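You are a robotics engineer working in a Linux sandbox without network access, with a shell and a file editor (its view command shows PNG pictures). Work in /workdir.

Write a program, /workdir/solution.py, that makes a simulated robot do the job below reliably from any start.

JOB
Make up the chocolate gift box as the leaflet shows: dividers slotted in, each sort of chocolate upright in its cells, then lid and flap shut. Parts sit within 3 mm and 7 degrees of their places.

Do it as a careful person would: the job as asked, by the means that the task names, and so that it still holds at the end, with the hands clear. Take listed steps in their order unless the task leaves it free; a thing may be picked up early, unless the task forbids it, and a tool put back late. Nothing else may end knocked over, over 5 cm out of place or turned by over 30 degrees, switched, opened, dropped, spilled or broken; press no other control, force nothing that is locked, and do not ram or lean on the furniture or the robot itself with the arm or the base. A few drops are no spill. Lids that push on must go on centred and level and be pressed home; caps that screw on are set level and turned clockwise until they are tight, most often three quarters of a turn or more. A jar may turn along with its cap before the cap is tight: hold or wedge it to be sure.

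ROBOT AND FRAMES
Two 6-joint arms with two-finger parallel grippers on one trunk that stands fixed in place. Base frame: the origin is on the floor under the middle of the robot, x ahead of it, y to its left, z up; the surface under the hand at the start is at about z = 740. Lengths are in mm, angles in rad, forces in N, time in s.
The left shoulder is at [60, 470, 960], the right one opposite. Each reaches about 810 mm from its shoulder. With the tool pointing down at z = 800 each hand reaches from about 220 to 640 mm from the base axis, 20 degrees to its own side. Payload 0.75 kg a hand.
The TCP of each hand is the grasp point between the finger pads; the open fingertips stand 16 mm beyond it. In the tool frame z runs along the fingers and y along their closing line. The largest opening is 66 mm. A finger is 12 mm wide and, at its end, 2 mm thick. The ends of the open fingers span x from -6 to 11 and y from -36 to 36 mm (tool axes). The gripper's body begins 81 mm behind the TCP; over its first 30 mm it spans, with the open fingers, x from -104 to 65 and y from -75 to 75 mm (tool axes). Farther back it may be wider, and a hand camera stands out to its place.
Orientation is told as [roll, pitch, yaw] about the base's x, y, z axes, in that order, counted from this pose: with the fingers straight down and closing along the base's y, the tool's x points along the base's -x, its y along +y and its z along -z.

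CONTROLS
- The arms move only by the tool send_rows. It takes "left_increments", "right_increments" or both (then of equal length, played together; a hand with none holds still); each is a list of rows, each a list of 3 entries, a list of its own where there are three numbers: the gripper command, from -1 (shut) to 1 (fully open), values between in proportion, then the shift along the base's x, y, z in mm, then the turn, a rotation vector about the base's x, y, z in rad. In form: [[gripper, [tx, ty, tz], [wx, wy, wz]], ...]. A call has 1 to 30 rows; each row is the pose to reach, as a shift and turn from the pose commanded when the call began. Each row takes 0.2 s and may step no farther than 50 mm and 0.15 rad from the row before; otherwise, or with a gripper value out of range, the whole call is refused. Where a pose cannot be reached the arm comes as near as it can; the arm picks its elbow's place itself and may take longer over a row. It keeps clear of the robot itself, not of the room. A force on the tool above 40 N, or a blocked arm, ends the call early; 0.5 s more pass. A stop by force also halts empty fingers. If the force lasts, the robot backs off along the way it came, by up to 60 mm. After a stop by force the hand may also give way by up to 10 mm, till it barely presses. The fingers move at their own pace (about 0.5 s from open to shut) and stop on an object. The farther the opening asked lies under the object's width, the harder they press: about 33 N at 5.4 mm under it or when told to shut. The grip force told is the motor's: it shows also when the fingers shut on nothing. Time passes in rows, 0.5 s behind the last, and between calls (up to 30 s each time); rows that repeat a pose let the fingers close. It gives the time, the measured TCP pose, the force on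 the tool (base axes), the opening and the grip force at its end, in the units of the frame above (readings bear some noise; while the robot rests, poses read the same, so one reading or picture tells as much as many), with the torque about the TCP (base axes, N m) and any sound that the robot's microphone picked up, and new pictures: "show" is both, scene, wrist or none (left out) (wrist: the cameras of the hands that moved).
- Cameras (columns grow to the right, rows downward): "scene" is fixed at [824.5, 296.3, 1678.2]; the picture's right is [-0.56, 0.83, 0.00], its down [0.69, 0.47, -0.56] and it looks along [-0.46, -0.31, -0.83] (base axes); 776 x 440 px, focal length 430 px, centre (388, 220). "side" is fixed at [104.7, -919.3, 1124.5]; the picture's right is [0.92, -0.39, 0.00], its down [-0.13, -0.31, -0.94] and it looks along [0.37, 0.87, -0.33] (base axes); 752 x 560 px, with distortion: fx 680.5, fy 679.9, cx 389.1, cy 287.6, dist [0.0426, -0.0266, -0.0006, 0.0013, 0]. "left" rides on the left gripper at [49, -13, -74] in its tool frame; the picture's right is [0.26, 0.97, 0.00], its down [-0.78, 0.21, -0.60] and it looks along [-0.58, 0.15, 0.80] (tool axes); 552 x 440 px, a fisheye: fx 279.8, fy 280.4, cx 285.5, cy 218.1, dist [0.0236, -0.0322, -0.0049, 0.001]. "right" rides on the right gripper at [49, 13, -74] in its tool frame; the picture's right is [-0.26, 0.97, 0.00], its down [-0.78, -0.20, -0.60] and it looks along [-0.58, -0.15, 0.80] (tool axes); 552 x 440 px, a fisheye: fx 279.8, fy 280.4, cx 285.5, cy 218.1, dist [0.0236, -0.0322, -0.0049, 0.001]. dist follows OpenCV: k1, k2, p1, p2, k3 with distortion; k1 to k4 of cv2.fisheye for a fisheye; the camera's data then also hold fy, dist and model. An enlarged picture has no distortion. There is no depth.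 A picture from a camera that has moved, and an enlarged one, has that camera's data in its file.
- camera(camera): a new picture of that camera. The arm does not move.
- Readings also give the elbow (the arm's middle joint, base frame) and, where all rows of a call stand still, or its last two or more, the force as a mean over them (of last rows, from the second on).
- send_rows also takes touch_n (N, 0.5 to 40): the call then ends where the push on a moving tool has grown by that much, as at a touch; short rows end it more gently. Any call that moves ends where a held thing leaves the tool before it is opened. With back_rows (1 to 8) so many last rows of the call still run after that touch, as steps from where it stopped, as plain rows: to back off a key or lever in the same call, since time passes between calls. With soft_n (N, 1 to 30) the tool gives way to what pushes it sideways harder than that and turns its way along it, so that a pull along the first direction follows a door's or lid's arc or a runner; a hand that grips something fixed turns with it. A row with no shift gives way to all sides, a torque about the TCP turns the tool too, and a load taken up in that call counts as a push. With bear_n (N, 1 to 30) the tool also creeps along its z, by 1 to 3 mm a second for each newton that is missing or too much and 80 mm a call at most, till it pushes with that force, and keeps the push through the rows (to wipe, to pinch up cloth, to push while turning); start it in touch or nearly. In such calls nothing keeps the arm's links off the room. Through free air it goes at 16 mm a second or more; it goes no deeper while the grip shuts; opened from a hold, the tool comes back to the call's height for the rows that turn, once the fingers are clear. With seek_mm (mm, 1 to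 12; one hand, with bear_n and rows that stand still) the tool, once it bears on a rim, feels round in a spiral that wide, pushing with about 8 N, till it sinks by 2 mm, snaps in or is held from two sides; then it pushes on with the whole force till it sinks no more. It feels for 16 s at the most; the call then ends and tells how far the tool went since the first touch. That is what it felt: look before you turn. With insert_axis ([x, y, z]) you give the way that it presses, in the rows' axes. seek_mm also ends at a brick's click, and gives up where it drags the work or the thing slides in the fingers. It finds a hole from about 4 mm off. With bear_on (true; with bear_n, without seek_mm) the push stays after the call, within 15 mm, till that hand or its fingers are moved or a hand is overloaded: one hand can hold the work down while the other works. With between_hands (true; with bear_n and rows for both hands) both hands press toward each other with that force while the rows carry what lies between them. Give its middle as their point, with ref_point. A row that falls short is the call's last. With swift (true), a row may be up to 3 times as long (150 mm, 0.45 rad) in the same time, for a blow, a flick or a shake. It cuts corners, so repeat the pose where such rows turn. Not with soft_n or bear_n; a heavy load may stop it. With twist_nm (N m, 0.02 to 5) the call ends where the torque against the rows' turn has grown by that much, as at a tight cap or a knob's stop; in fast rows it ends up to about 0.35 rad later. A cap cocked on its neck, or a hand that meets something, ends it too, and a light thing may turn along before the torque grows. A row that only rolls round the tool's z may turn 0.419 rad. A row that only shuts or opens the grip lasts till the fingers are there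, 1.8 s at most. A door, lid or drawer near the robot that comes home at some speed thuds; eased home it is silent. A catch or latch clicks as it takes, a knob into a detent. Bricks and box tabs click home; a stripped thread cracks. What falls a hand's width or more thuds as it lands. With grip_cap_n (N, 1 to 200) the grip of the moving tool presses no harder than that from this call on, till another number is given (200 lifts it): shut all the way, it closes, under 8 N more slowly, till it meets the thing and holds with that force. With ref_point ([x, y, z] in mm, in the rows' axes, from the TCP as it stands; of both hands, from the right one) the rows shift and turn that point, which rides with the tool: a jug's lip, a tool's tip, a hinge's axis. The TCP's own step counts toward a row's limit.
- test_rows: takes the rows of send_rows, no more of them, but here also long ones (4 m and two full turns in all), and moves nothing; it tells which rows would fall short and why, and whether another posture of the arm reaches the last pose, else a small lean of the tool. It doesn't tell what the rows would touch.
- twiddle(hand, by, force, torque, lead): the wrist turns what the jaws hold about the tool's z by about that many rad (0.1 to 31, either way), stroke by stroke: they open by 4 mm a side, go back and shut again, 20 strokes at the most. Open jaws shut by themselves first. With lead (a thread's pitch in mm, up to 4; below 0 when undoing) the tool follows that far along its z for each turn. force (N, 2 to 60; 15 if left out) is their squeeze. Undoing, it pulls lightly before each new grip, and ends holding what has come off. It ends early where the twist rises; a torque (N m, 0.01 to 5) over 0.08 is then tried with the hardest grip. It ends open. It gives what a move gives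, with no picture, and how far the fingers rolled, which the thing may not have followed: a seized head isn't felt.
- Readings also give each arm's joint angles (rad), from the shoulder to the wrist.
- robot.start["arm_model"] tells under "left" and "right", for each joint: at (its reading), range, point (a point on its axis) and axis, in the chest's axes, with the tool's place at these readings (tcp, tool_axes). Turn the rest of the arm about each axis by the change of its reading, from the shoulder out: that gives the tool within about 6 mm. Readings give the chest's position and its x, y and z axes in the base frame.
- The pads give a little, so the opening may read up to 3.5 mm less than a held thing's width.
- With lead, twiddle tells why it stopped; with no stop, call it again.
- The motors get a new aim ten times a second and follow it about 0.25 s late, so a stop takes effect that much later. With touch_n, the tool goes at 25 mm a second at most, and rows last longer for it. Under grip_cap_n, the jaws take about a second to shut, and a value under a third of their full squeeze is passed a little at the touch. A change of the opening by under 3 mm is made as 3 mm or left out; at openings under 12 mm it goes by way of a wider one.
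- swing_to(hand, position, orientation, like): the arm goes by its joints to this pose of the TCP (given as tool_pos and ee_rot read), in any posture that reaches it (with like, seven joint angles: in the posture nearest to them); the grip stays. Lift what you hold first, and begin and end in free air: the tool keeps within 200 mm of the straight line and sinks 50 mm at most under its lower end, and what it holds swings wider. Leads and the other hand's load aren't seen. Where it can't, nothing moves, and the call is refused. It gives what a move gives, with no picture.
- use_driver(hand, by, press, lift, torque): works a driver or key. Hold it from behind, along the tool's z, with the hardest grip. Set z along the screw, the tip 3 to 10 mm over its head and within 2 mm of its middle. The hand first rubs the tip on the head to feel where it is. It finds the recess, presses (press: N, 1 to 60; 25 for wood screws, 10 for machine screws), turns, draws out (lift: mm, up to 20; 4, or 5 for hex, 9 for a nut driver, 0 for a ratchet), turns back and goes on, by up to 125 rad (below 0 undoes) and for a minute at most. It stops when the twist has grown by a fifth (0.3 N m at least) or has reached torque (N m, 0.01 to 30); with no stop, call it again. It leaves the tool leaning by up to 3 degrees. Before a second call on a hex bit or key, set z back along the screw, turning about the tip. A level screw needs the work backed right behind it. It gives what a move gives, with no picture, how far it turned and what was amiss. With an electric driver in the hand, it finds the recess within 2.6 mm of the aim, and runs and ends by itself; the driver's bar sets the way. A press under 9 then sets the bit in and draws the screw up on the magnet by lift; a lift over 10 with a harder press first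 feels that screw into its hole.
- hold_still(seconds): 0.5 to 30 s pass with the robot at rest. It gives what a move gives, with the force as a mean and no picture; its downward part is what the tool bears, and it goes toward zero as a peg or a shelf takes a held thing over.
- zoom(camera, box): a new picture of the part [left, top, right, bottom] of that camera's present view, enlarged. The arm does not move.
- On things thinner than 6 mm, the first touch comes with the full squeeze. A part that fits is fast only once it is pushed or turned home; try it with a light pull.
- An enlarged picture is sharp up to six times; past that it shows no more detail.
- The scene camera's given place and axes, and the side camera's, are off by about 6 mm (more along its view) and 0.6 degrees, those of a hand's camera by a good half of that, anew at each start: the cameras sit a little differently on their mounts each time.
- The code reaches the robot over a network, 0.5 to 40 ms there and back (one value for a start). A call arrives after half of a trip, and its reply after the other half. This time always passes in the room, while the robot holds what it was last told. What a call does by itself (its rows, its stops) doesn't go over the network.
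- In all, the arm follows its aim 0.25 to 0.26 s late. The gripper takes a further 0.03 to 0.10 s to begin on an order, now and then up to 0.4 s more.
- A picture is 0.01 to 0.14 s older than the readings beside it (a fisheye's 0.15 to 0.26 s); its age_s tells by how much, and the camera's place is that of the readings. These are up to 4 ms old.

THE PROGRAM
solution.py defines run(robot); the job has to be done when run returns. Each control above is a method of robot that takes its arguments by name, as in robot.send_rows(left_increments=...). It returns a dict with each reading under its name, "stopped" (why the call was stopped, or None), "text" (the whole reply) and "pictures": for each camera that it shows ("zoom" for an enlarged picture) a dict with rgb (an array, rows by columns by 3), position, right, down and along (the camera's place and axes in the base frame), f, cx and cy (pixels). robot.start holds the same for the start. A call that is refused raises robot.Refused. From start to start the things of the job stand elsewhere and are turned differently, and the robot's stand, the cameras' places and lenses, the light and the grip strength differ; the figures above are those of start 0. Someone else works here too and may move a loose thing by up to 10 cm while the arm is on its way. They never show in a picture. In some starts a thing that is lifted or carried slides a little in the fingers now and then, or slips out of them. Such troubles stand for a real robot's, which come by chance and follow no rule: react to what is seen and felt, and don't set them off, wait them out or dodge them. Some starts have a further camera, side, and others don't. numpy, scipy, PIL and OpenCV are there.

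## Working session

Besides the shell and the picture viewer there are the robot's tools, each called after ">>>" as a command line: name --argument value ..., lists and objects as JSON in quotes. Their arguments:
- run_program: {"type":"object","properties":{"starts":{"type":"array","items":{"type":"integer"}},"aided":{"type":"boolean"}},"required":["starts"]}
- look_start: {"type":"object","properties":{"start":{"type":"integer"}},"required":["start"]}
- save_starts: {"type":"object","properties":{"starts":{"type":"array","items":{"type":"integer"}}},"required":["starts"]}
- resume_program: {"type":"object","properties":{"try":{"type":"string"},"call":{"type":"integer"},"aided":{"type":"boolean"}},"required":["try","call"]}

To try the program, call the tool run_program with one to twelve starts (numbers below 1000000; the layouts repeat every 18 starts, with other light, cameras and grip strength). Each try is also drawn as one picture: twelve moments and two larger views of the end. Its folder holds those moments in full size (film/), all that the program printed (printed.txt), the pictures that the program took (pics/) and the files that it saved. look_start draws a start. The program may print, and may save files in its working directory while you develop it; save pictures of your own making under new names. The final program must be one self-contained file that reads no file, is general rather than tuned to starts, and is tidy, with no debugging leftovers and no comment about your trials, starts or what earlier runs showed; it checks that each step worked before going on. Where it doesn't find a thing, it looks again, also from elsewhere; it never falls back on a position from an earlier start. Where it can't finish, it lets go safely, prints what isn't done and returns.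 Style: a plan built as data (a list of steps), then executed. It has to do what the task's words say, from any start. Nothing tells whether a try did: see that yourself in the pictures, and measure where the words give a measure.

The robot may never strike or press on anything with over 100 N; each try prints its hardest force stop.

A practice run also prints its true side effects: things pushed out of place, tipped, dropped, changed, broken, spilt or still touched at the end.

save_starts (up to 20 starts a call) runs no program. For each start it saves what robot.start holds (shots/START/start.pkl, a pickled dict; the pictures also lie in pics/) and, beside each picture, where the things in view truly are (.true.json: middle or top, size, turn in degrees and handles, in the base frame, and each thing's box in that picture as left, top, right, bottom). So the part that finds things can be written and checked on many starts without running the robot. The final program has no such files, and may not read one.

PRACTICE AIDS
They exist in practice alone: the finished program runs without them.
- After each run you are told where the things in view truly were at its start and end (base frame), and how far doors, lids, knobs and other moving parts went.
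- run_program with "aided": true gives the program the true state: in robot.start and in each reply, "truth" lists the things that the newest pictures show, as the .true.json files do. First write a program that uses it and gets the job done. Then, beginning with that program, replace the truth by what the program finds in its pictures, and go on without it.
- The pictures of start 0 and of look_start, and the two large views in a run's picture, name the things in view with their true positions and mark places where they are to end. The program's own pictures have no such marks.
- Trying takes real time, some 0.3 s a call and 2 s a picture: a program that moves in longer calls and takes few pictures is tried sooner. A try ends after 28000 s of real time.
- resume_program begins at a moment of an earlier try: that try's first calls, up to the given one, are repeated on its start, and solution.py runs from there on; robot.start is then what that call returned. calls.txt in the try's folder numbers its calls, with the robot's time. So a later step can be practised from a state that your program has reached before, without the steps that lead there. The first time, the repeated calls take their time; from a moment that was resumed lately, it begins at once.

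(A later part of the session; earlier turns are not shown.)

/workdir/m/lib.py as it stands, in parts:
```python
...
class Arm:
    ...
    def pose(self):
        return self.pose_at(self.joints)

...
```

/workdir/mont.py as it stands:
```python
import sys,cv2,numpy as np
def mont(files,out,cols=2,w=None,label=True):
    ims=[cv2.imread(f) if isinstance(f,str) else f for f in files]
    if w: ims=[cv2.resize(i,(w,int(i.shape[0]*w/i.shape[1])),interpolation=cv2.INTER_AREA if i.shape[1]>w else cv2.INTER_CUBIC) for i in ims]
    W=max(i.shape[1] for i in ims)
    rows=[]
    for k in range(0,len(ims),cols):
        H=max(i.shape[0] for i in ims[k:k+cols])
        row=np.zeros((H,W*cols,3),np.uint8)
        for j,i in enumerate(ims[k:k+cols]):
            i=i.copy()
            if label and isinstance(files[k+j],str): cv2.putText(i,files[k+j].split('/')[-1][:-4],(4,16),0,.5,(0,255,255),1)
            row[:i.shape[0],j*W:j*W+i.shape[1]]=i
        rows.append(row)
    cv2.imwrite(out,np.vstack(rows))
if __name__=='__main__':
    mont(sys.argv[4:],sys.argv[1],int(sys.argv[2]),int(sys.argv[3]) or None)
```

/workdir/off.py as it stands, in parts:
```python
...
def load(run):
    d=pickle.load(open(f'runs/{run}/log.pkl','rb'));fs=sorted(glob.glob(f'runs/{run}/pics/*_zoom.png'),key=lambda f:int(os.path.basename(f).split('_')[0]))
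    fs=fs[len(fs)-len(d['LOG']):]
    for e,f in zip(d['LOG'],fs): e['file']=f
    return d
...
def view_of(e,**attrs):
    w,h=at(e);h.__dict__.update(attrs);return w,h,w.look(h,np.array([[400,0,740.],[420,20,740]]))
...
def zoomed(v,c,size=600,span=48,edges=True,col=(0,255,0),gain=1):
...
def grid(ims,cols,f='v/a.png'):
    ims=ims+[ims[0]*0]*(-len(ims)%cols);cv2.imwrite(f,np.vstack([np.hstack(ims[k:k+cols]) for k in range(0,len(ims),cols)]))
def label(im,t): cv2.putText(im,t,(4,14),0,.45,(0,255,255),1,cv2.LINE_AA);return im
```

```bash
cd /workdir && cat src/m_lid.py src/n_stock.py src/z_run.py; cat dev.py e13.py
```

```text
# ------------------------------------------------------------------ lid and flap

STROKE_TURNS = np.array([tool_turn(yaw, lean) for yaw in np.radians(np.arange(0, 360, 15))
                         for lean in (-1.05, -0.9, -0.7, -0.5, -0.25, 0, 0.25, 0.5, 0.7, 0.9, 1.05)])
LID_BAND = solid([], [], [loop(HALF_X - 6.5, HALF_Y - 6.5, 2)[:4]], 12).points
FLAP_BAND = np.array([[x, -25, 1] for x in range(-70, 71, 10)])


def blue_share(view, pose, points):
    pixels = view.spot(carry(pose, points))
    return np.mean(np.where(view.clear(pixels), sample(view.tone, pixels) > 0.2, 0.5))


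def see_lid(work, hand):
    """Looks down on the box, and notes how far lid and flap stand open."""
    bench = work.bench
    work.park(work.other(hand))
    hand.opening = OPEN
    view = work.look_down(hand, bench.box[:3, 3] + 30 * UP, 150, 290, slant=0.15)
    fits = []
    for bench.lid, bench.flap in ((0, 0), (0, FLAP_SHUT), (LID_OPEN, 0)):
        fits.append(work.fit_box(view, bench.box, 20))
    box, share = max(fits, key=lambda each: each[1])
    if share < 0.5:
        raise Trouble("the box isn't where it was")
    angles = np.r_[0, np.linspace(0.2, LID_OPEN, 25)]
    shares = [blue_share(view, box @ lid_pose(angle), LID_BAND) for angle in angles]
    bench.box, bench.lid = levelled(box), angles[np.argmax(shares) * (shares[0] < 0.9)]
    sticks_out = max(blue_share(view, box @ flap_pose(0, angle), FLAP_BAND) for angle in (0, 0.4, 0.8))
    bench.flap = FLAP_SHUT if bench.lid == 0 and sticks_out < 0.4 else 0.0
    dbg("   lid", [round(s, 2) for _, s in fits], np.round(shares, 2)[::3] * 100, round(sticks_out, 2), bench.lid, bench.flap, bench.box[:2, 3])


def stroke_poses(turns, tips):
    """Tool poses for each of the turns (first axis) with the fingertips at each of the points."""
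    return frame(np.repeat(turns[:, None], len(tips), 1), tips - TIP * turns[:, None, :, 2])


def best_stroke(work, strokes, costs, lid_angles):
    """Of strokes in the box's frame, the one where only the fingertips come near: (hand, stroke)."""
    bench, options = work.bench, []
    balls = gripper_balls(0)
    behind_tips = balls[balls[:, 2] < -10]
    for hand in work.hands:
        cost = costs + work.rate(hand, bench.box @ strokes[:, 0], balls, ["hand"], least=4, ample=10)
        for k in np.linspace(1, strokes.shape[1] - 1, 5).astype(int):
            able = np.isfinite(cost)
            if able.any():
                poses = bench.box @ strokes[able, k]
                gap = clearance(bench.lid_blocks(lid_angles[k]), poses, behind_tips)
                cost[able] += (work.rate(hand, poses, behind_tips, ["lid", "hand"], least=3) / 2
                               + np.where(gap > 0, np.maximum(8 - gap, 0) / 4, np.inf))
        options.append((cost.min(), hand, strokes[cost.argmin()]))
    cost, hand, stroke = min(options, key=lambda option: option[0])
    if not np.isfinite(cost):
        raise Trouble("no hand can get at the lid")
    dbg("   stroke", hand.name, round(cost, 1), stroke[0, :3, 2], stroke[0, :3, 0], stroke[0, :3, 3])
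    return hand, stroke


def begin_stroke(work, hand, stroke):
    """Brings the shut fingertips to the stroke's start; returns the stroke as this arm has to aim for it."""
    work.park(work.other(hand))
    hand.opening = OPEN
    box = work.see_box(work.look_down(hand, work.bench.box[:3, 3] + 30 * UP, 120, 230, slant=0.3))
    hand.grip(0, cap=14)
    work.travel(hand, box @ stroke[0])
    hand.settle(box @ stroke[0], across=2, along=2)
    return box @ stroke


def shut_lid(work):
    """Pushes the lid over from behind; past the upright it sinks by its own weight."""
    bench = work.bench
    for _ in range(3):
        if bench.lid == 0:
            return
        angles = np.linspace(bench.lid + 0.22, max(bench.lid - 1.4, 0.03), 16)
        strokes = np.vstack([stroke_poses(STROKE_TURNS, np.array([carry(lid_pose(angle), [x, -45, 5]) for angle in angles]))
                             for x in (-68, -35, 0, 35, 68)])
        hand, stroke = best_stroke(work, strokes, 2 * (1 + strokes[:, 0, 2, 2]), np.minimum(angles - 0.04, bench.lid))
        stroke = begin_stroke(work, hand, stroke)
        hand.move(*stroke, step=7, learn=False)
        bench.lid = angles[-1]
        hand.move(work.backed_off(hand, shifted(hand.pose, 30 * UP), 20))
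        see_lid(work, hand)
    if bench.lid > 0:
        raise Trouble("the lid doesn't stay down")


def shut_flap(work):
    """Folds the flap down the front wall and presses it until its catch takes."""
    bench = work.bench
    for press in (2, 5, 9):
        if bench.flap > 0:
            return
        tips = [carry(flap_pose(0, angle), [0, -23, 2.5 + 4.5 * max(np.sin(angle), 0)])
                for angle in np.linspace(-0.7, FLAP_SHUT, 12)]
        turns = np.array([about(2, aside) @ about(0, lean) @ about(1, cant) @ tool_turn(yaw) for aside, lean, cant, yaw in product(
            (0, -0.3, 0.3, -0.6, 0.6), (0.3, 0.45, 0.6, 0.75), (0, -0.3, 0.3, -0.6, 0.6), (-np.pi / 2, np.pi / 2))])
        strokes = np.vstack([stroke_poses(turns, np.add(tips, [x, 0, 0])) for x in (0, -25, 25, -45, 45)])
        costs = abs(strokes[:, 0, 0, 3]) / 12 + 3 * abs(strokes[:, 0, 1, 1]) + 2 * abs(strokes[:, 0, 2, 1])
        hand, stroke = best_stroke(work, strokes, costs, np.full(len(tips), np.pi / 2))
        stroke = begin_stroke(work, hand, stroke)
        inward, hand.clicked = bench.box[:3, 1], False
        hand.move(*stroke, step=6, learn=False)
        if not hand.clicked:
            hand.move(shifted(stroke[-1], press * inward), step=2, learn=False)
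        dbg("   flap", press, hand.clicked)
        hand.move(shifted(stroke[-1], -14 * inward + 5 * UP), shifted(stroke[-1], -30 * inward + 55 * UP))
        see_lid(work, hand)
        if bench.lid > 0:
            raise Trouble("the lid has come open")
    if bench.flap == 0:
        raise Trouble("the flap doesn't stay shut")


# ------------------------------------------------------------------ taking stock

def look_into_box(work, hand):
    """A view from straight above the open box, and the box's pose in it."""
    bench = work.bench
    work.park(work.other(hand))
    hand.opening = OPEN
    work.travel(hand, work.viewpoint(hand, bench.box[:3, 3] + 20 * UP, 215, slant=0.12, azimuth=yaw_of(bench.box) + np.pi / 2))
    view = work.look_at_box(hand)
    return view, work.see_box(view, 10)


def review_cells(work, view, box):
    """Notes anew which cells are filled as they should be; returns the chocolates that have strayed into others."""
    bench, strays = work.bench, []
    for cell, (_, place) in enumerate(CELLS):
        note_cell(bench, cell, see_in_cell(work, view, box, cell))
        if cell not in bench.packed:
            floor = carry(box, place)
            found = identify(view.without(bench.covers(box, view.pose[:3, 3], floor + 12 * UP)), [floor], 8, in_box=True)
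            if found is not None:
                dbg("   stray", cell, found.sort, found.axis, found.middle - floor)
                strays.append(Chocolate(found.sort, bench.box @ inv(box) @ found.pose))
    return strays


def inspect_box(work):
    """Checks every chocolate once more, and sets right what is amiss."""
    bench, hand = work.bench, work.right
    pack_chocolate(work, len(CELLS))
    view, box = look_into_box(work, hand)
    for cell, offset in enumerate([see_in_cell(work, view, box, cell) for cell in range(len(CELLS))]):
        if offset is None or norm(offset) > OFF_CENTRE + 0.2:
            work.park(work.other(hand))
            work.travel(hand, work.viewpoint(hand, carry(bench.box, CELLS[cell][1]), 150, azimuth=yaw_of(bench.box) + np.pi / 2))
            settle_cell(work, hand, cell)


def put_down(work, hand):
    """Lowers what the hand holds on to the table, as it hangs, and lets go."""
    if hand.held != "box":
        lowest = (carry(hand.pose, hand.balls()[:, :3])[:, 2] - hand.balls()[:, 3]).min()
        load = carry(hand.pose @ hand.hold, hand.held_balls[:, :3].mean(0))
        goal = shifted(hand.pose, free_spots(work, hand)[0] - [*load[:2], lowest])
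        work.travel(hand, shifted(goal, 25 * UP))
    else:
        work.bench.box = levelled(hand.pose @ hand.hold)
        goal = work.bench.box @ inv(hand.hold)
    hand.settle(goal, across=4, along=2, angle=0.06, tries=2)
    work.let_go(hand, hand.width + 14, 42)


def free_hands(work, keep_divider):
    """Gets both hands clear of the things; a divider may stay in the hand, as it can't stand on its own."""
    for hand in work.hands:
        if hand.held is not None and hand.width < (18 if isinstance(hand.held, Chocolate) else 0.6):
            hand.take(None)
        if hand.held == "box":
            put_down(work, hand)
        if hand.held is None and hand.stalled:
            release_in_cell(work, hand)
        if clearance(work.bench.obstacles(), hand.pose[None], hand.balls())[0] < 10:
            hand.move(hand.pose_at(work.raised(hand, hand.pose, hand.pose[2, 3] + 36)), step=8, learn=False)
    for hand in sorted(work.hands, key=lambda hand: -hand.pose[2, 3]):
        if hand.held is not None and not (keep_divider and isinstance(hand.held, Divider)):
            put_down(work, hand)
        work.park(hand)


def take_stock(work, attempt):
    """After trouble, finds out anew where everything is."""
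    bench = work.bench
    free_hands(work, keep_divider=True)
    if not bench.boards:
        return
    if len(bench.packed) == len(CELLS) and bench.lid < LID_OPEN:
        return see_lid(work, work.right)
    try:
        view, box = look_into_box(work, work.right)
    except Trouble:
        work.find_box()
        view, box = look_into_box(work, work.right)
    if work.left.held is None:
        strays = review_cells(work, view, box) if len(bench.seated) == len(SLOTS) else []
        survey(work, attempt)
        bench.chocolates = (strays + bench.chocolates)[:len(CELLS) - len(bench.packed)]


# ------------------------------------------------------------------ the plan

@dataclass
class Step:
    """An action checks its own result, and raises Trouble where it is amiss."""
    name: str
    action: object
    arguments: tuple = ()
    attempts: int = 6


PLAN = [Step("measure the fingers", Worker.measure_fingers, attempts=2),
        Step("find the box", Worker.find_box, attempts=2),
        Step("calibrate the arms", Worker.calibrate, attempts=3),
        Step("survey the table", survey),
        Step("draw the box near", draw_box_near),
        *[Step(f"slot in divider {slot + 1} ({kind})", seat_divider, (slot,)) for slot, (kind, _) in enumerate(SLOTS)],
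        *[Step(f"pack chocolate {count}", pack_chocolate, (count,)) for count in range(1, len(CELLS) + 1)],
        Step("inspect the box", inspect_box),
        Step("shut the lid", shut_lid, attempts=3),
        Step("shut the flap", shut_flap, attempts=3)]


def perform(work, step):
    """Tries a step, taking stock after each failure; tells whether it was done."""
    for attempt in range(step.attempts):
        try:
            if attempt:
                take_stock(work, attempt)
            step.action(work, *step.arguments)
            return True
        except Exception as trouble:
            print(f"{step.name}: {trouble}")
    return False


def run(robot):
    work, undone = Worker(robot), list(PLAN)
    while undone and perform(work, undone[0]):
        undone.pop(0)
    try:
        free_hands(work, keep_divider=False)
    except Exception as trouble:
        print(f"the hands could not be cleared: {trouble}")
    print("Not done: " + ", ".join(step.name for step in undone) if undone else "The box is made up and shut.")


# ---- development only
import pickle, time, io, base64, zlib, traceback
np.set_printoptions(precision=1,suppress=True,linewidth=170)
LOG=[];SEEN={};CK={};TXT=[];NC=[0,0]
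def dbg(*a): TXT.append(' '.join(str(x) for x in a))
def plain(w):
    st=dict(bench={k:v for k,v in w.bench.__dict__.items()},hands=[{k:v for k,v in h.__dict__.items() if k not in('robot','reply')} for h in w.hands],rest={k:v for k,v in w.__dict__.items() if k not in('bench','hands','left','right')})
    b=io.BytesIO()
    class P(pickle.Pickler):
        def persistent_id(s,o): return o.__name__ if o in (Chocolate,Divider) else None if isinstance(o,type) else None
    class P(pickle.Pickler):
        def persistent_id(s,o): return o.__name__ if isinstance(o,type) and o.__name__ in('Chocolate','Divider') else None
        def reducer_override(s,o):
            if type(o).__name__ in('Chocolate','Divider'): return type(o),tuple(o.__dict__.values())
            return NotImplemented
    P(b).dump(st);return b.getvalue()
def restore(data,robot=None):
    class U(pickle.Unpickler):
        def persistent_load(s,n): return globals()[n]
    st=U(io.BytesIO(data)).load();w=Job.__new__(Job);w.bench=Bench(**st['bench']);w.__dict__.update(st['rest']);hs=[]
    w.bench.boards=[b if not isinstance(b,tuple) else b[0]@flat(0,0,0,np.pi/2*(b[1][0]>b[1][1])) for b in w.bench.boards]
    for d in st['hands']:
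        h=Hand.__new__(Hand);h.doubt=0;h.__dict__.update(d);h.robot=robot;hs.append(h)
        if robot: h.reply=robot.start
    w.left,w.right=w.hands=tuple(hs);return w
class Spy:
    def __init__(s,robot): s.r=robot;s.start=robot.start;s.Refused=robot.Refused;s.truth(robot.start)
    def truth(s,r):
        for t in r.get('truth',[]): SEEN[(t['name'],tuple(t['centre']))]=t
    def __getattr__(s,n):
        def call(**k):
            r=getattr(s.r,n)(**k);NC[0]+=1;NC[1]+=n=='zoom';s.truth(r);s.last=r
            for l in r['text'].split('\n'):
                if l.startswith('heard'): dbg('   ',r['time'],l)
            if globals().get('TRACE') and n=='send_rows': dbg('  T',NC[0],trace(s.r.camera(camera='scene')['truth'],r,k))
            return r
        return call
_look=Hand.look
def look(self,points):
    v=_look(self,points);r=self.robot.last;c=r['pictures']['zoom']
    import sys
    f=sys._getframe(1);names=[]
    while f and len(names)<5: names.append(f.f_code.co_name);f=f.f_back
    LOG.append(dict(n=len(LOG),call=NC[0],time=self.reply['time'],hand=self.name,stack=names,state=plain(W[0]),pic={k:x for k,x in c.items() if k!='rgb'},truth=r.get('truth')))
    return v
Hand.look=look
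W=[None]
def checkpoint(tag): CK[tag]=(NC[0],plain(W[0]));dbg('==',tag,'call',NC[0],'pic',len(LOG),'t',max(h.reply.get('time',0) for h in W[0].hands),'real',round(time.time()-T0),'cpu',round(time.process_time()))
def finish():
    pickle.dump(dict(LOG=LOG,CK=CK,SEEN=SEEN),open('log.pkl','wb'));open('dbg.txt','w').write('\n'.join(TXT)+'\n')
T0=time.time()
def begin(robot):
    spy=Spy(robot)
    if 'RESUME' in globals():
        W[0]=restore(zlib.decompress(base64.b64decode(RESUME[1])),spy);NC[0]=RESUME[0]
    else: W[0]=Job(spy)
    return W[0]
def truth_chocs(w):
    for t in SEEN.values():
        if t['name'].endswith('chocolate'):
            s={'foi':'foil','sta':'star','nut':'nut'}[t['name'][:3]];w.bench.chocolates.append(Chocolate(s,flat(t['centre'][0],t['centre'][1],t['centre'][2]-HEIGHT[s]/2)))

def _wrap(cls,name,after):
    o=getattr(cls,name)
    def f(self,*a,**k):
        n=NC[0];r=o(self,*a,**k);after(self,NC[0]-n,r,*a,**k);return r
    setattr(cls,name,f)
_wrap(Arm,'settle',lambda h,n,r,goal,**k: dbg('      settle',h.name,n,h.error(goal)*[1,1,1e3],'call',NC[0]))
_wrap(Arm,'grip',lambda h,n,r,*a,**k: dbg('      grip',h.name,round(float(a[0]),1),h.width,h.reply.get(h.name+'_gripper_force'),h.pose[:3,3],'call',NC[0]))
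_follow=Arm.follow
def follow(h,path,*a,**k):
    q=h.joints;_follow(h,path,*a,**k)
    if globals().get('JLOG') and abs(path[-1]-q).max()<.15: dbg('         want',(path[-1]-q)*1e3,'miss',(h.joints-path[-1])*1e3,'sag',h.sag*1e3,'band',h.band*1e3)
Arm.follow=follow
BOXLOG=0
def truth_near(h,p,R=None):
    T=h.robot.last.get('truth') or [];T=[t for t in T if t['name'].endswith('chocolate') and norm(np.array(t['centre'])-p)<30]
    return [(t['name'][:4],t['centre'],t['tilt']) for t in T]
_travel=Worker.travel
def travel(w,hand,goal,*a,**k):
    try: return _travel(w,hand,goal,*a,**k)
    except Trouble:
        CK['noway']=(NC[0],plain(w),hand.name,goal);raise
Worker.travel=travel

def trace(T,r,k):
    b=[t for t in T if 'box' in t['name']];name='left' if 'left_increments' in k else 'right';h=getattr(W[0],name)
    if not b: return 'no box'
    b=b[0];R=about(2,np.radians(b['yaw']))[:2,:2];o={}
    for t in T:
        if t['name'].endswith('chocolate') and t['centre'][2]<775:
            p=(np.array(t['centre'][:2])-b['centre'][:2])@R
            if (abs(p)<[85,65]).all(): q=np.round(p/41-[.5,0]);o[int((1-q[1])*4+q[0]+2)]=(p-(q+[.5,0])*41).round().astype(int).tolist()
    return f"{b['centre']} {b['yaw']} {b['tilt']} tool {np.array(r[name+'_tool_pos'])} w{r[name+'_width']} f{np.array(r[name+'_wrist_force'])} "+' '.join(f'{k}:{v[0]},{v[1]}' for k,v in sorted(o.items()))
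Job=Worker
def run(robot):
    w=begin(robot);failures=Exception
    names=['fing','find','cal','survey','near']+[f'div{k}' for k in range(5)]+[f'choc{k}' for k in range(1,13)]+['insp','lid','flap']
    def wrapped(f):
        def g(*a,**k):
            try: return f(*a,**k)
            except failures as t:
                dbg('!!',repr(t),[f'{x.name}' for x in traceback.extract_tb(t.__traceback__)][1:],'call',NC[0],'pic',len(LOG));CK[f'fail{len(CK)}']=(NC[0],plain(w));raise
        return g
    globals()['take_stock']=wrapped(take_stock)
    try:
        for n,step in list(zip(names,PLAN))[names.index(RESUME[2])+1 if 'RESUME' in globals() else 0:]:
            step.action=wrapped(step.action)
            if not perform(w,step): print('GAVE UP',n);break
            checkpoint(n)
            if n=='survey' or n=='near': b=w.bench;dbg(len(b.boards),[d.kind[0] for d in b.dividers],len(b.chocolates),b.box[:2,3],round(np.degrees(yaw_of(b.box))))
            if n==globals().get('STOP'): return
        free_hands(w,False)
    finally: finish()
```

```bash
cd /workdir && ls runs | tail -12; cat off.py; cat t37.py; grep -n '   see\|   spot\|!!\|==' runs/037*45*/dbg.txt 2>/dev/null | head -5; ls runs/037*
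```

```text
033_start44
033_start46
033_start47
034_start43
035_start44
036_start44
037_start38
037_start39
037_start42
037_start45
037_start51
037_start52
# offline helpers: load library + logs
import glob,pickle,os,sys
os.system('cat src/[a-y]_*.py dev.py > m/lib.py')
exec(compile(open('m/lib.py').read(),'m/lib.py','exec'),globals())
if 'Job' not in globals(): Job=Worker
from mont import mont
def load(run):
    d=pickle.load(open(f'runs/{run}/log.pkl','rb'));fs=sorted(glob.glob(f'runs/{run}/pics/*_zoom.png'),key=lambda f:int(os.path.basename(f).split('_')[0]))
    fs=fs[len(fs)-len(d['LOG']):]
    for e,f in zip(d['LOG'],fs): e['file']=f
    return d
class FakeRobot:
    def __init__(s,e): s.e=e;s.start={}
    def zoom(s,**k): return dict(pictures=dict(zoom=dict(s.e['pic'],rgb=cv2.imread(s.e['file'])[...,::-1])))
def at(e):
    w=restore(e['state'],FakeRobot(e));h=getattr(w,e['hand']);return w,h
Hand.look=_look
def view_of(e,**attrs):
    w,h=at(e);h.__dict__.update(attrs);return w,h,w.look(h,np.array([[400,0,740.],[420,20,740]]))
def bgr(v): return np.ascontiguousarray(v.rgb[...,::-1].clip(0,255).astype(np.uint8))
def dots(im,px,col,r=1):
    for p in px: cv2.circle(im,tuple(int(x) for x in np.clip(p*8,-1e5,1e5)),int(r*8),col,-1,cv2.LINE_AA,3)
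def tints(d):
    out={}
    for e in d['LOG']:
        if 'calibrate' in e['stack'] and e['hand'] not in out:
            w,h,v=view_of(e,tint=np.zeros(2));h.find_tint(v);out[e['hand']]=h.tint
    return out
def draw_choc(im,v,c,col=(0,255,0),T=None):
    P=inv(v.pose)@c.pose
    for colour,corners in layers(c.sort,P):
        cv2.polylines(im,[cv2.convexHull((v.pixel(carry(P,corners))*16).astype(np.int32))],True,col,1,cv2.LINE_AA,4)
def crop(im,px,r,size=300):
    M=np.array([[size/2/r,0,size/2-px[0]*size/2/r],[0,size/2/r,size/2-px[1]*size/2/r]]);return cv2.warpAffine(im,M,(size,size),flags=cv2.INTER_LINEAR)
def draw_edges(im,found,poses):
    for e,p in zip(found,poses):
        if len(e.points)==0: continue
        m=abs(e.misses(p));dots(im,e.pixels[m<1.2],(0,255,0));dots(im,e.pixels[m>=1.2],(0,0,255))
def draw_solid(im,v,model,pose,col=(255,0,255)):
    P=carry(inv(v.pose)@pose,model.points);dots(im,v.pixel(P[P[:,2]>10]),col,.8)
def zoomed(v,c,size=600,span=48,edges=True,col=(0,255,0),gain=1):
    k=size/(span*v.focal/norm(c.middle-v.pose[:3,3]));m=v.spot(c.middle)
    im=crop((bgr(v)/255.)**(1/gain)*255,m,size/2/k,size).astype(np.uint8);P=inv(v.pose)@c.pose
    for colour,corners in layers(c.sort,P):
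        cv2.polylines(im,[cv2.convexHull((((v.pixel(carry(P,corners))-m)*k+size/2)*16).astype(np.int32))],True,col,1,cv2.LINE_AA,4)
    if edges:
        e=chocolate_edges(v,c.sort,P,4);ms=abs(e.misses(P))<1.2
        dots(im,(e.pixels[ms]-m)*k+size/2,(255,255,0),1.2);dots(im,(e.pixels[~ms]-m)*k+size/2,(255,0,255),1.2)
    return im
def grid(ims,cols,f='v/a.png'):
    ims=ims+[ims[0]*0]*(-len(ims)%cols);cv2.imwrite(f,np.vstack([np.hstack(ims[k:k+cols]) for k in range(0,len(ims),cols)]))
def label(im,t): cv2.putText(im,t,(4,14),0,.45,(0,255,255),1,cv2.LINE_AA);return im
import sys
exec(open('off.py').read())
d=load(sys.argv[1])
for k,v in d['CK'].items():
    if k.startswith('fail'):
        w=restore(v[1]);w.bench.__dict__.setdefault('misses',[]);print(k,v[0],'misses',[m.round() for m in w.bench.misses])
        for c in w.bench.chocolates:
            t=time.time();r=plan_grip(w,c,w.hands);print('   ',c.sort,c.middle,c.axis,round(r[0],1),r[1] and r[1].name,r[4],round(time.time()-t,1))
1:== fing call 6 pic 2 t 9.3 real 7 cpu 1
2:== find call 9 pic 3 t 16.6 real 14 cpu 1
3:== cal call 31 pic 11 t 73.0 real 56 cpu 2
5:== survey call 55 pic 22 t 131.8 real 132 cpu 15
13:== near call 75 pic 24 t 202.7 real 196 cpu 16
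runs/037_start38:
calls.txt
dbg.txt
film
film.png
log.pkl
pics
printed.txt
solution.py

runs/037_start39:
calls.txt
dbg.txt
film
film.png
log.pkl
pics
printed.txt
solution.py

runs/037_start42:
calls.txt
dbg.txt
film
film.png
log.pkl
pics
printed.txt
solution.py

runs/037_start45:
calls.txt
dbg.txt
film
film.png
log.pkl
pics
printed.txt
solution.py

runs/037_start51:
calls.txt
dbg.txt
film
film.png
log.pkl
pics
printed.txt
solution.py

runs/037_start52:
calls.txt
dbg.txt
film
film.png
log.pkl
pics
printed.txt
solution.py
```

```bash
cd /workdir && grep -n '   see\|   spot\|!!\|==' runs/037_start45/dbg.txt | cut -c1-170 | sed -n 28,90p
```

```text
209:== choc6 call 419 pic 118 t 850.8 real 913 cpu 59
210:   see nut [ 627.5 -170.5  752.1] [-0. -0.  1.] 2.4076937310447875 4.4 ('right', np.float64(-30.0), 44, np.False_)
221:== choc7 call 442 pic 122 t 896.0 real 957 cpu 62
222:   see foil [ 564.9 -261.6  768.6] [ 0. -0.  1.] 1.7849085271712966 4.1 ('right', np.float64(-22.0), 44, np.False_)
226:!! Trouble('the right arm stopped: stopped in row 7 (right hand): the held thing left the tool; the commanded pose is now the measured one') ['pack_chocolate', 'pick_
239:   see nut [375.8 -14.4 753.6] [-0. -1. -0.] 4.263932569332951 14.9 ('left', np.float64(-105.0), 44, np.False_)
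244:   spot left [312.9 372.9 753.5] [0.7 0.7 0. ]
247:   see foil [359.  -79.1 753.5] [-1.  0.  0.] 2.3748423912574026 9.7 ('right', np.float64(60.0), 44, np.False_)
252:   spot right [ 418.3 -359.   742.7] [ 0.2 -0.1  1. ]
255:   see foil [ 421.1 -352.6  753.6] [ 0. -0.  1.] 2.7858467324284675 4.4 ('right', np.float64(-22.0), 44, np.False_)
266:== choc8 call 538 pic 143 t 1118.2 real 1172 cpu 88
267:   see nut [320.4 377.2 753.7] [-0.7 -0.7 -0. ] 0.8169581578529233 16.6 ('left', np.float64(90.0), 44, np.False_)
268:   see nut [319.7 379.9 753.6] [-0.7 -0.7  0. ] 1.5878108887008011 14.4 ('left', np.float64(90.0), 44, np.False_)
273:   spot left [312.9 372.9 753.5] [0.7 0.7 0. ]
276:   see nut [319.3 378.  753.7] [-0.7 -0.7  0. ] 2.7070495816857374 15.1 ('left', np.float64(-105.0), 44, np.False_)
281:   spot left [312.9 372.9 753.5] [0.7 0.7 0. ]
284:   see nut [319.6 375.8 753.6] [-0.7 -0.7 -0. ] 0.8401913062172071 16.6 ('left', np.float64(90.0), 44, np.False_)
285:   see nut [319.4 378.5 753.6] [-0.7 -0.7  0. ] 1.3367977477830664 14.4 ('left', np.float64(90.0), 44, np.False_)
290:   spot left [312.9 372.9 753.5] [0.7 0.7 0. ]
293:   see nut [317.2 378.7 753.7] [-0.7 -0.7  0. ] 3.2844248687391655 15.1 ('left', np.float64(-105.0), 44, np.False_)
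298:   spot left [312.9 372.9 753.5] [0.7 0.7 0. ]
301:   see nut [322.9 372.9 753.7] [-0.7 -0.7 -0. ] 0.9026951539326546 16.6 ('left', np.float64(90.0), 44, np.False_)
302:   see nut [322.6 375.7 753.6] [-0.7 -0.7  0. ] 1.6081589732636985 14.4 ('left', np.float64(90.0), 44, np.False_)
307:   spot left [312.9 372.9 753.5] [0.7 0.7 0. ]
310:   see nut [320.1 376.6 753.7] [-0.7 -0.7  0. ] 3.048250425966444 15.1 ('left', np.float64(-105.0), 44, np.False_)
315:   spot left [312.9 372.9 753.5] [0.7 0.7 0. ]
318:   see nut [319.5 375.8 753.6] [-0.7 -0.7 -0. ] 1.0763937732079967 16.6 ('left', np.float64(90.0), 44, np.False_)
319:   see nut [319.2 378.8 753.6] [-0.7 -0.7  0. ] 1.7064046321409023 14.4 ('left', np.float64(90.0), 44, np.False_)
324:   spot left [312.9 372.9 753.5] [0.7 0.7 0. ]
327:!! Trouble("a chocolate doesn't come to stand in its cell") ['pack_chocolate'] call 635 pic 161
340:   see nut [321.2 375.1 753.7] [-0.7 -0.7  0. ] 3.27955163348156 15.1 ('left', np.float64(-105.0), 44, np.False_)
345:   spot left [312.9 372.9 753.5] [ 0.7  0.7 -0. ]
348:   see nut [321.8 374.9 753.7] [-0.7 -0.7 -0. ] 1.0355467611144604 16.6 ('left', np.float64(90.0), 44, np.False_)
349:   see nut [321.1 377.8 753.6] [-0.7 -0.7  0. ] 1.6920224721984596 14.4 ('left', np.float64(90.0), 44, np.False_)
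354:   spot left [312.9 372.9 753.5] [0.7 0.7 0. ]
357:   see nut [319.2 378.3 753.7] [-0.7 -0.7  0. ] 3.3930933551225735 15.1 ('left', np.float64(-105.0), 44, np.False_)
362:   spot left [312.9 372.9 753.5] [0.7 0.7 0. ]
365:   see nut [319.3 374.6 753.7] [-0.7 -0.7 -0. ] 1.0068025943147632 16.6 ('left', np.float64(90.0), 44, np.False_)
366:   see nut [318.8 377.7 753.6] [-0.7 -0.7  0. ] 1.6602996301651274 14.4 ('left', np.float64(90.0), 44, np.False_)
371:   spot left [312.9 372.9 753.5] [0.7 0.7 0. ]
374:   see nut [321.1 378.1 753.7] [-0.7 -0.7  0. ] 2.939595313788004 15.1 ('left', np.float64(-105.0), 44, np.False_)
379:   spot left [312.9 372.9 753.5] [0.7 0.7 0. ]
382:   see nut [319.7 377.  753.7] [-0.7 -0.7 -0. ] 0.8368801185962411 16.6 ('left', np.float64(90.0), 44, np.False_)
383:   see nut [319.  379.9 753.6] [-0.7 -0.7  0. ] 1.370063331321603 14.4 ('left', np.float64(90.0), 44, np.False_)
388:   spot left [312.9 372.9 753.5] [0.7 0.7 0. ]
391:   see nut [318.1 379.9 753.7] [-0.7 -0.7  0. ] 3.20607337789977 15.1 ('left', np.float64(-105.0), 44, np.False_)
396:   spot left [312.9 372.9 753.5] [0.7 0.7 0. ]
399:!! Trouble("a chocolate doesn't come to stand in its cell") ['pack_chocolate'] call 755 pic 190
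412:   see nut [313.8 375.6 753.8] [-0.7 -0.7 -0. ] 0.8052071732214472 14.3 ('left', np.float64(-90.0), 44, np.False_)
417:   spot left [310.3 382.6 753.5] [ 1.  -0.3  0. ]
420:   see nut [321.3 379.7 753.7] [ 1.  -0.3 -0. ] 1.3012864686959347 9.6 ('left', np.float64(-52.0), 44, np.False_)
425:   spot left [340.5 -18.1 742.7] [-0.1 -0.2  1. ]
428:   see nut [343.6 -21.6 752.1] [ 0. -0.  1.] 3.861324005014012 1.7 ('left', np.float64(-7.0), 44, np.False_)
439:== choc9 call 833 pic 210 t 1867.3 real 1934 cpu 181
440:   see nut [ 651.2 -110.3  754.6] [ 1.   0.  -0.1] 0.2128723177951315 19.0 ('right', np.float64(-135.0), 44, np.False_)
445:   spot right [ 417.5 -269.5  773. ] [ 0.3  0.9 -0.2]
448:   see star [ 423.8 -257.8  769.7] [ 0.2  1.  -0.1] -2.280022589223904 9.7 ('right', np.float64(-52.0), 44, np.False_)
453:   spot right [ 420.  -262.   757.7] [0.  0.2 1. ]
456:   see star [ 421.5 -257.   767.7] [-0. -0.  1.] 1.8234137971526252 2.9 ('right', np.float64(-15.0), 44, np.False_)
467:== choc10 call 897 pic 218 t 1993.5 real 2043 cpu 190
468:   see star [ 664.  -242.7  752.6] [ 0.  0. -1.] 3.254752159597615 16.6 ('right', np.float64(142.0), 44, np.False_)
473:   spot right [ 424.9 -351.5  758.2] [-0.5 -0.8 -0.2]
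476:   see star [ 418.9 -359.4  754.7] [-0.5 -0.9 -0.1] 0.8159695904230375 9.8 ('right', np.float64(53.0), 44, np.False_)
```

```bash
cd /workdir && cat > t70.py <<'E'
exec(open('off.py').read())
d=load('037_start45');ims=[]
for e in d['LOG']:
    if 'see_chocolate' in e['stack'] and (143<=e['n']<156 or 130<e['n']<138):
        w,h,v=view_of(e)
        c=min(w.bench.chocolates,key=lambda c:norm(c.middle-h.pose[:3,3]))
        T=[(t['name'][:4],t['centre'],t['tilt'],t['yaw']) for t in e['truth'] if t['name'].endswith('chocolate') and norm(np.array(t['centre'])-c.middle)<30]
        print(e['n'],c.axis,T)
        ims.append(label(zoomed(v,c,330,60,edges=False),str(e['n'])))
grid(ims,4)
E
python3 t70.py; cat src/e_choc.py
```

```text
135 [0. 1. 0.] [('nut ', [387.0, -12.0, 754.0], 90, 180.0)]
137 [-1.  0.  0.] []
143 [0.7 0.7 0. ] [('nut ', [329.0, 376.0, 754.0], 90, -46.0)]
144 [-0.7 -0.7 -0. ] [('nut ', [329.0, 376.0, 754.0], 90, -46.0)]
146 [0.7 0.7 0. ] [('nut ', [334.0, 383.0, 753.0], 90, 135.0)]
148 [0.7 0.7 0. ] [('nut ', [329.0, 375.0, 754.0], 90, -45.0)]
149 [-0.7 -0.7 -0. ] [('nut ', [329.0, 375.0, 754.0], 90, -45.0)]
151 [0.7 0.7 0. ] [('nut ', [332.0, 383.0, 754.0], 90, 134.0)]
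153 [0.7 0.7 0. ] [('nut ', [332.0, 372.0, 754.0], 90, -46.0)]
154 [-0.7 -0.7 -0. ] [('nut ', [332.0, 372.0, 754.0], 90, -46.0)]


# ------------------------------------------------------------------ chocolates

HEIGHT = {"foil": 27.0, "star": 25.0, "nut": 24.0}
RADIUS, CUP_TOP = 13.5, 10.7
CIRCLE = np.stack([np.cos(np.arange(24) * np.pi / 12), np.sin(np.arange(24) * np.pi / 12)], 1)


def lathed(*profile):
    return np.array([[*(radius * way), z] for radius, z in profile for way in CIRCLE])


# Each sort as convex pieces from the bottom up: (colour, corners).
CUP = ("cocoa", lathed((13.25, 0), (14.8, CUP_TOP)))
SHOULDERS = {"foil": (11.05, 25.15), "star": (11.95, 24.65), "nut": (RADIUS, 21.65)}     # the rims of the top faces
PIECES = {"foil": [CUP, ("red", lathed((RADIUS, CUP_TOP), (RADIUS, 19.9), SHOULDERS["foil"], (1, 26.9)))],
          "star": [CUP, ("cream", lathed((RADIUS, CUP_TOP), (RADIUS, 22.6), SHOULDERS["star"])),
                   ("star", lathed((4.5, 25.5)))],
          "nut": [CUP, ("cocoa", lathed((RADIUS, CUP_TOP), SHOULDERS["nut"], (3, 23.5))),
                  ("orange", lathed((3.9, 23.8), (2.9, 26), (1, 27)))]}
SOLE = lathed((10.5, 0))
POSTURES = ([np.eye(3), about(0, np.pi)]
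            + [about(2, yaw) @ about(1, np.pi / 2) for yaw in np.radians(np.arange(0, 360, 22.5))])


@dataclass(eq=False)
class Chocolate:
    """The pose has its origin under the cup and z toward the top."""
    sort: str
    pose: np.ndarray

    @property
    def middle(self):
        return carry(self.pose, [0, 0, HEIGHT[self.sort] / 2])

    @property
    def axis(self):
        return self.pose[:3, 2]

    def hull(self, margin=0.5):
        """Corners round it, in its own frame."""
        return lathed((RADIUS + margin, -margin), (RADIUS + margin, HEIGHT[self.sort] + margin))


def resting(sort, posture, place):
    """The pose of a chocolate that rests in this posture with its middle over a point of its support."""
    half = HEIGHT[sort] / 2
    return frame(posture, place + UP * (half if abs(posture[2, 2]) > 0.7 else RADIUS) - half * posture[:, 2])


def layers(sort, pose):
    """A chocolate's pieces from the back to the front, for a pose in the camera's frame."""
    height = inv(pose)[2, 3]
    cup, body, *garnish = PIECES[sort]
    if height > CUP_TOP + 8:
        return [cup, body] + garnish * int(height > 45 or sort == "nut")
    return garnish * (sort == "nut") + [body, cup] + [(sort + " sole", SOLE)] * int(height < -8)


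def colour_evidence(view):
    """For each colour of a chocolate, how much each pixel speaks for it rather than for the background."""
    red, dark = ramp(view.ruddy, 0.85, 1.15), ramp(view.light, 0.62, 0.48)
    thin = cv2.morphologyEx(view.light, cv2.MORPH_BLACKHAT, np.ones((9, 9)))      # blur thins the colour of dark lines
    cocoa = ramp(view.ruddy + 0.1 * dark + 0.5 * thin, 0.32, 0.46) * (1 - red)
    bright = ramp(view.light, 0.42, 0.55) * (1 - cocoa) * (1 - red)
    cream = bright * ramp(view.yellow + 0.4 * ramp(view.light, 0.85, 1.05) ** 2, 0.13, 0.25) * ramp(view.yellow, 0.8, 0.55)
    orange = ramp(view.light, 0.38, 0.48) * ramp(view.yellow, 0.45, 0.62) * ramp(view.ruddy, 0.55, 0.42)
    maps = {"cocoa": 1.8 * cocoa + 0.8 * red - 0.8 - 1.5 * orange, "red": 2.2 * red + 0.8 * cocoa - 1 - 1.5 * orange,
            "cream": 0.9 * cream - 0.3 - 0.6 * np.maximum(cocoa, red), "orange": 5 * orange - 1, "star": 3 * cocoa - 0.5,
            "foil sole": 1.5 * np.maximum(cocoa, red) - 0.6, "star sole": np.maximum(cream, 1.3 * cocoa) - 0.4,
            "around": -np.maximum(cocoa, red)}
    maps["nut sole"] = maps["cocoa"]
    return {colour: (image * (view.hidden == 0)).astype(np.float32) for colour, image in maps.items()}


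def painted(view, sort, pose, size, to_patch):
    """Masks of the colours that a chocolate shows in a patch of the picture."""
    labels, pieces = np.zeros((size, size), np.uint8), layers(sort, pose)
    for number, (_, corners) in enumerate(pieces, 1):
        pixels = 16 * to_patch(view.pixel(carry(pose, corners)))
        cv2.fillConvexPoly(labels, cv2.convexHull(pixels.astype(np.int32)), number, shift=4)
    inside = (labels > 0).astype(np.float32)
    around = cv2.dilate(inside, np.ones((9, 9))) - cv2.dilate(inside, np.ones((3, 3)))
    return [("around", around)] + [(colour, inside * (labels == number)) for number, (colour, _) in enumerate(pieces, 1)]


def match_chocolate(view, evidence, guesses, within):
    """Slides each guess over the picture; returns (score, chocolate) pairs, the best first. A fair score is 0.5."""
    seen = carry(inv(view.pose), guesses[0].middle)
    way = unit(seen)
    across = unit(np.cross([0, 1, 0], way))
    axes = np.stack([across, np.cross(way, across)])
    pixel = view.pixel(seen)
    stretch = (view.pixel(seen + axes) - pixel)                     # pixels for each mm across the view
    steps = np.arange(-24 - within, 24.5 + within)
    grid = pixel + np.stack(np.meshgrid(steps, steps), -1) @ stretch
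    patches = {colour: sample(image, grid) * view.clear(grid) for colour, image in evidence.items()}
    to_patch = lambda pixels: (pixels - pixel) @ inv(stretch) + 24
    matches = []
    for guess in guesses:
        masks = painted(view, guess.sort, inv(view.pose) @ guess.pose, 49, to_patch)
        scores = sum(cv2.matchTemplate(patches[colour], mask, cv2.TM_CCORR) for colour, mask in masks) / 600
        shift = (np.array(np.unravel_index(scores.argmax(), scores.shape))[::-1] - within) @ axes @ view.pose[:3, :3].T
        sight = guess.middle + shift - view.pose[:3, 3]
        level = shift - sight * shift[2] / min(sight[2], -0.3 * norm(sight))
        matches.append((scores.max(), Chocolate(guess.sort, shifted(guess.pose, level))))
    return sorted(matches, key=lambda match: -match[0])


def inside_by(hull, pixels):
    return np.array([cv2.pointPolygonTest(hull, tuple(pixel), True) for pixel in pixels])


def chocolate_edges(view, sort, pose, reach, above=-1.0):
    """The outlines of a chocolate's pieces, where a picture shows them; from far off they are told by their colours."""
    spacing = max(1.5, 0.8 * view.focal / pose[2, 3])
    fine = reach <= 1.3 * spacing + 2
    pieces = [piece for piece in layers(sort, pose) if piece[0] in view.outlines]
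    hulls = [cv2.convexHull(view.pixel(carry(pose, corners)).astype(np.float32)) for _, corners in pieces]
    found = []
    for k, (colour, corners) in enumerate(pieces):
        points, pixels, normals = outline(view, pose, corners, spacing)
        over = [inside_by(hull, pixels) > -1 for hull in hulls]
        shown = view.clear(pixels) & ~np.any(over[k + 1:], 0) & (points[:, 2] > above)
        kinds = [(view.outlines[colour], shown)]
        if colour == "cocoa" and k:
            inner = shown & np.any(over[:k], 0)
            kinds = [(view.outlines[colour], shown & ~inner)] + [(view.colour, inner)] * (sort != "nut")
        found += [find_edges(view, view.colour if fine else image, points[where], pixels[where], normals[where], reach, 0.06)
                  for image, where in kinds]
    expected = sum(edges.expected for edges in found)
    if fine and inv(pose)[2, 3] > 50:
        points, pixels, normals = outline(view, pose, lathed(SHOULDERS[sort]), spacing)
        inner = view.clear(pixels) & (inside_by(hulls[1], pixels) > reach + 1)
        found.append(find_edges(view, view.colour, points[inner], pixels[inner], normals[inner], reach, 0.035))
        expected += len(found[-1].points)
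    return Edges(view, *(np.vstack([getattr(edges, name) for edges in found])
                         for name in ("points", "pixels", "normals")), expected)


def fit_chocolate(view, guess, spread, axes=np.eye(3), above=-1.0, reach=2.5):
    """Fits a chocolate's outlines above a height. Spread: how far it may be off along and about the axes."""
    def moved(x):
        return frame(turn(axes @ x[3:]), guess.middle + axes @ x[:3]) @ shifted(guess.pose, -guess.middle)

    scale = view.focal / norm(guess.middle - view.pose[:3, 3])
    x, _, found = fit(lambda x: [inv(view.pose) @ moved(x)],
                      lambda poses, reach: [chocolate_edges(view, guess.sort, poses[0], reach, above)],
                      spread, narrowing(max(reach * scale, 4)))
    return Chocolate(guess.sort, moved(x)), share_agreeing(found, [inv(view.pose) @ moved(x)])


def rest_guesses(places):
    return [Chocolate(sort, resting(sort, posture, place)) for place in places for sort in HEIGHT for posture in POSTURES]


def rank_chocolates(view, places, within, in_box=False):
    """The chocolates that a close picture may show near these points of support: (merit, chocolate), the best first."""
    def judged(guess, reach):
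        spread = [5, 5, 1.5 if in_box else 8, 0.06, 0.06, 0.3 if abs(guess.axis[2]) < 0.7 else 0.01]
        cup_in_the_dark = in_box and guess.axis[2] > 0.7
        each, share = fit_chocolate(view, guess, spread, above=(CUP_TOP + 1) * cup_in_the_dark - 0.5, reach=reach)
        return (match_chocolate(view, evidence, [each], 1)[0][0] + 2.5 * share) * (share > 0.45), each

    evidence, rivals = colour_evidence(view), []
    matches = match_chocolate(view, evidence, rest_guesses(places), within)
    for score, each in matches:
        if score > max(0.15, matches[0][0] - 0.45) and len(rivals) < 7 and not any(
                each.sort == rival.sort and each.axis @ rival.axis > 0.6 for rival in rivals):
            rivals.append(each)
    fits = [judged(each, 2.5) for each in rivals]
    if fits:                            # a highlight can lead a fit astray, so all start once more from the best
        middle = max(fits, key=lambda each: each[0])[1].middle
        fits += [judged(Chocolate(each.sort, shifted(each.pose, middle - each.middle)), 1.0) for each in rivals]
    return sorted(fits, key=lambda each: -each[0])


def identify(view, places, within, in_box=False):
    """The chocolate that a close picture shows near one of these points of support, or None."""
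    return next((each for merit, each in rank_chocolates(view, places, within, in_box) if merit > 1.9), None)


def chocolate_marks(view, evidence):
    """Points of the table near which a picture shows chocolate colours."""
    x, y = np.meshgrid(np.arange(180, 740, 3.0), np.arange(-600, 600, 3.0))
    points = np.stack([x, y, np.full_like(x, TABLE + 20)], -1)
    pixels, depth = view.spot(points), carry(inv(view.pose), points)[..., 2]
    brown = sample(np.maximum(evidence["cocoa"], evidence["red"]), pixels) > 0
    seen = view.clear(pixels) & (depth > 50) & (view.focal > 0.45 * depth) & (x > 200)
    strength = cv2.GaussianBlur(np.float32(brown & seen), (0, 0), 2.3)
    return points[(strength > 0.05) & (strength >= ndimage.maximum_filter(strength, 7))]
```

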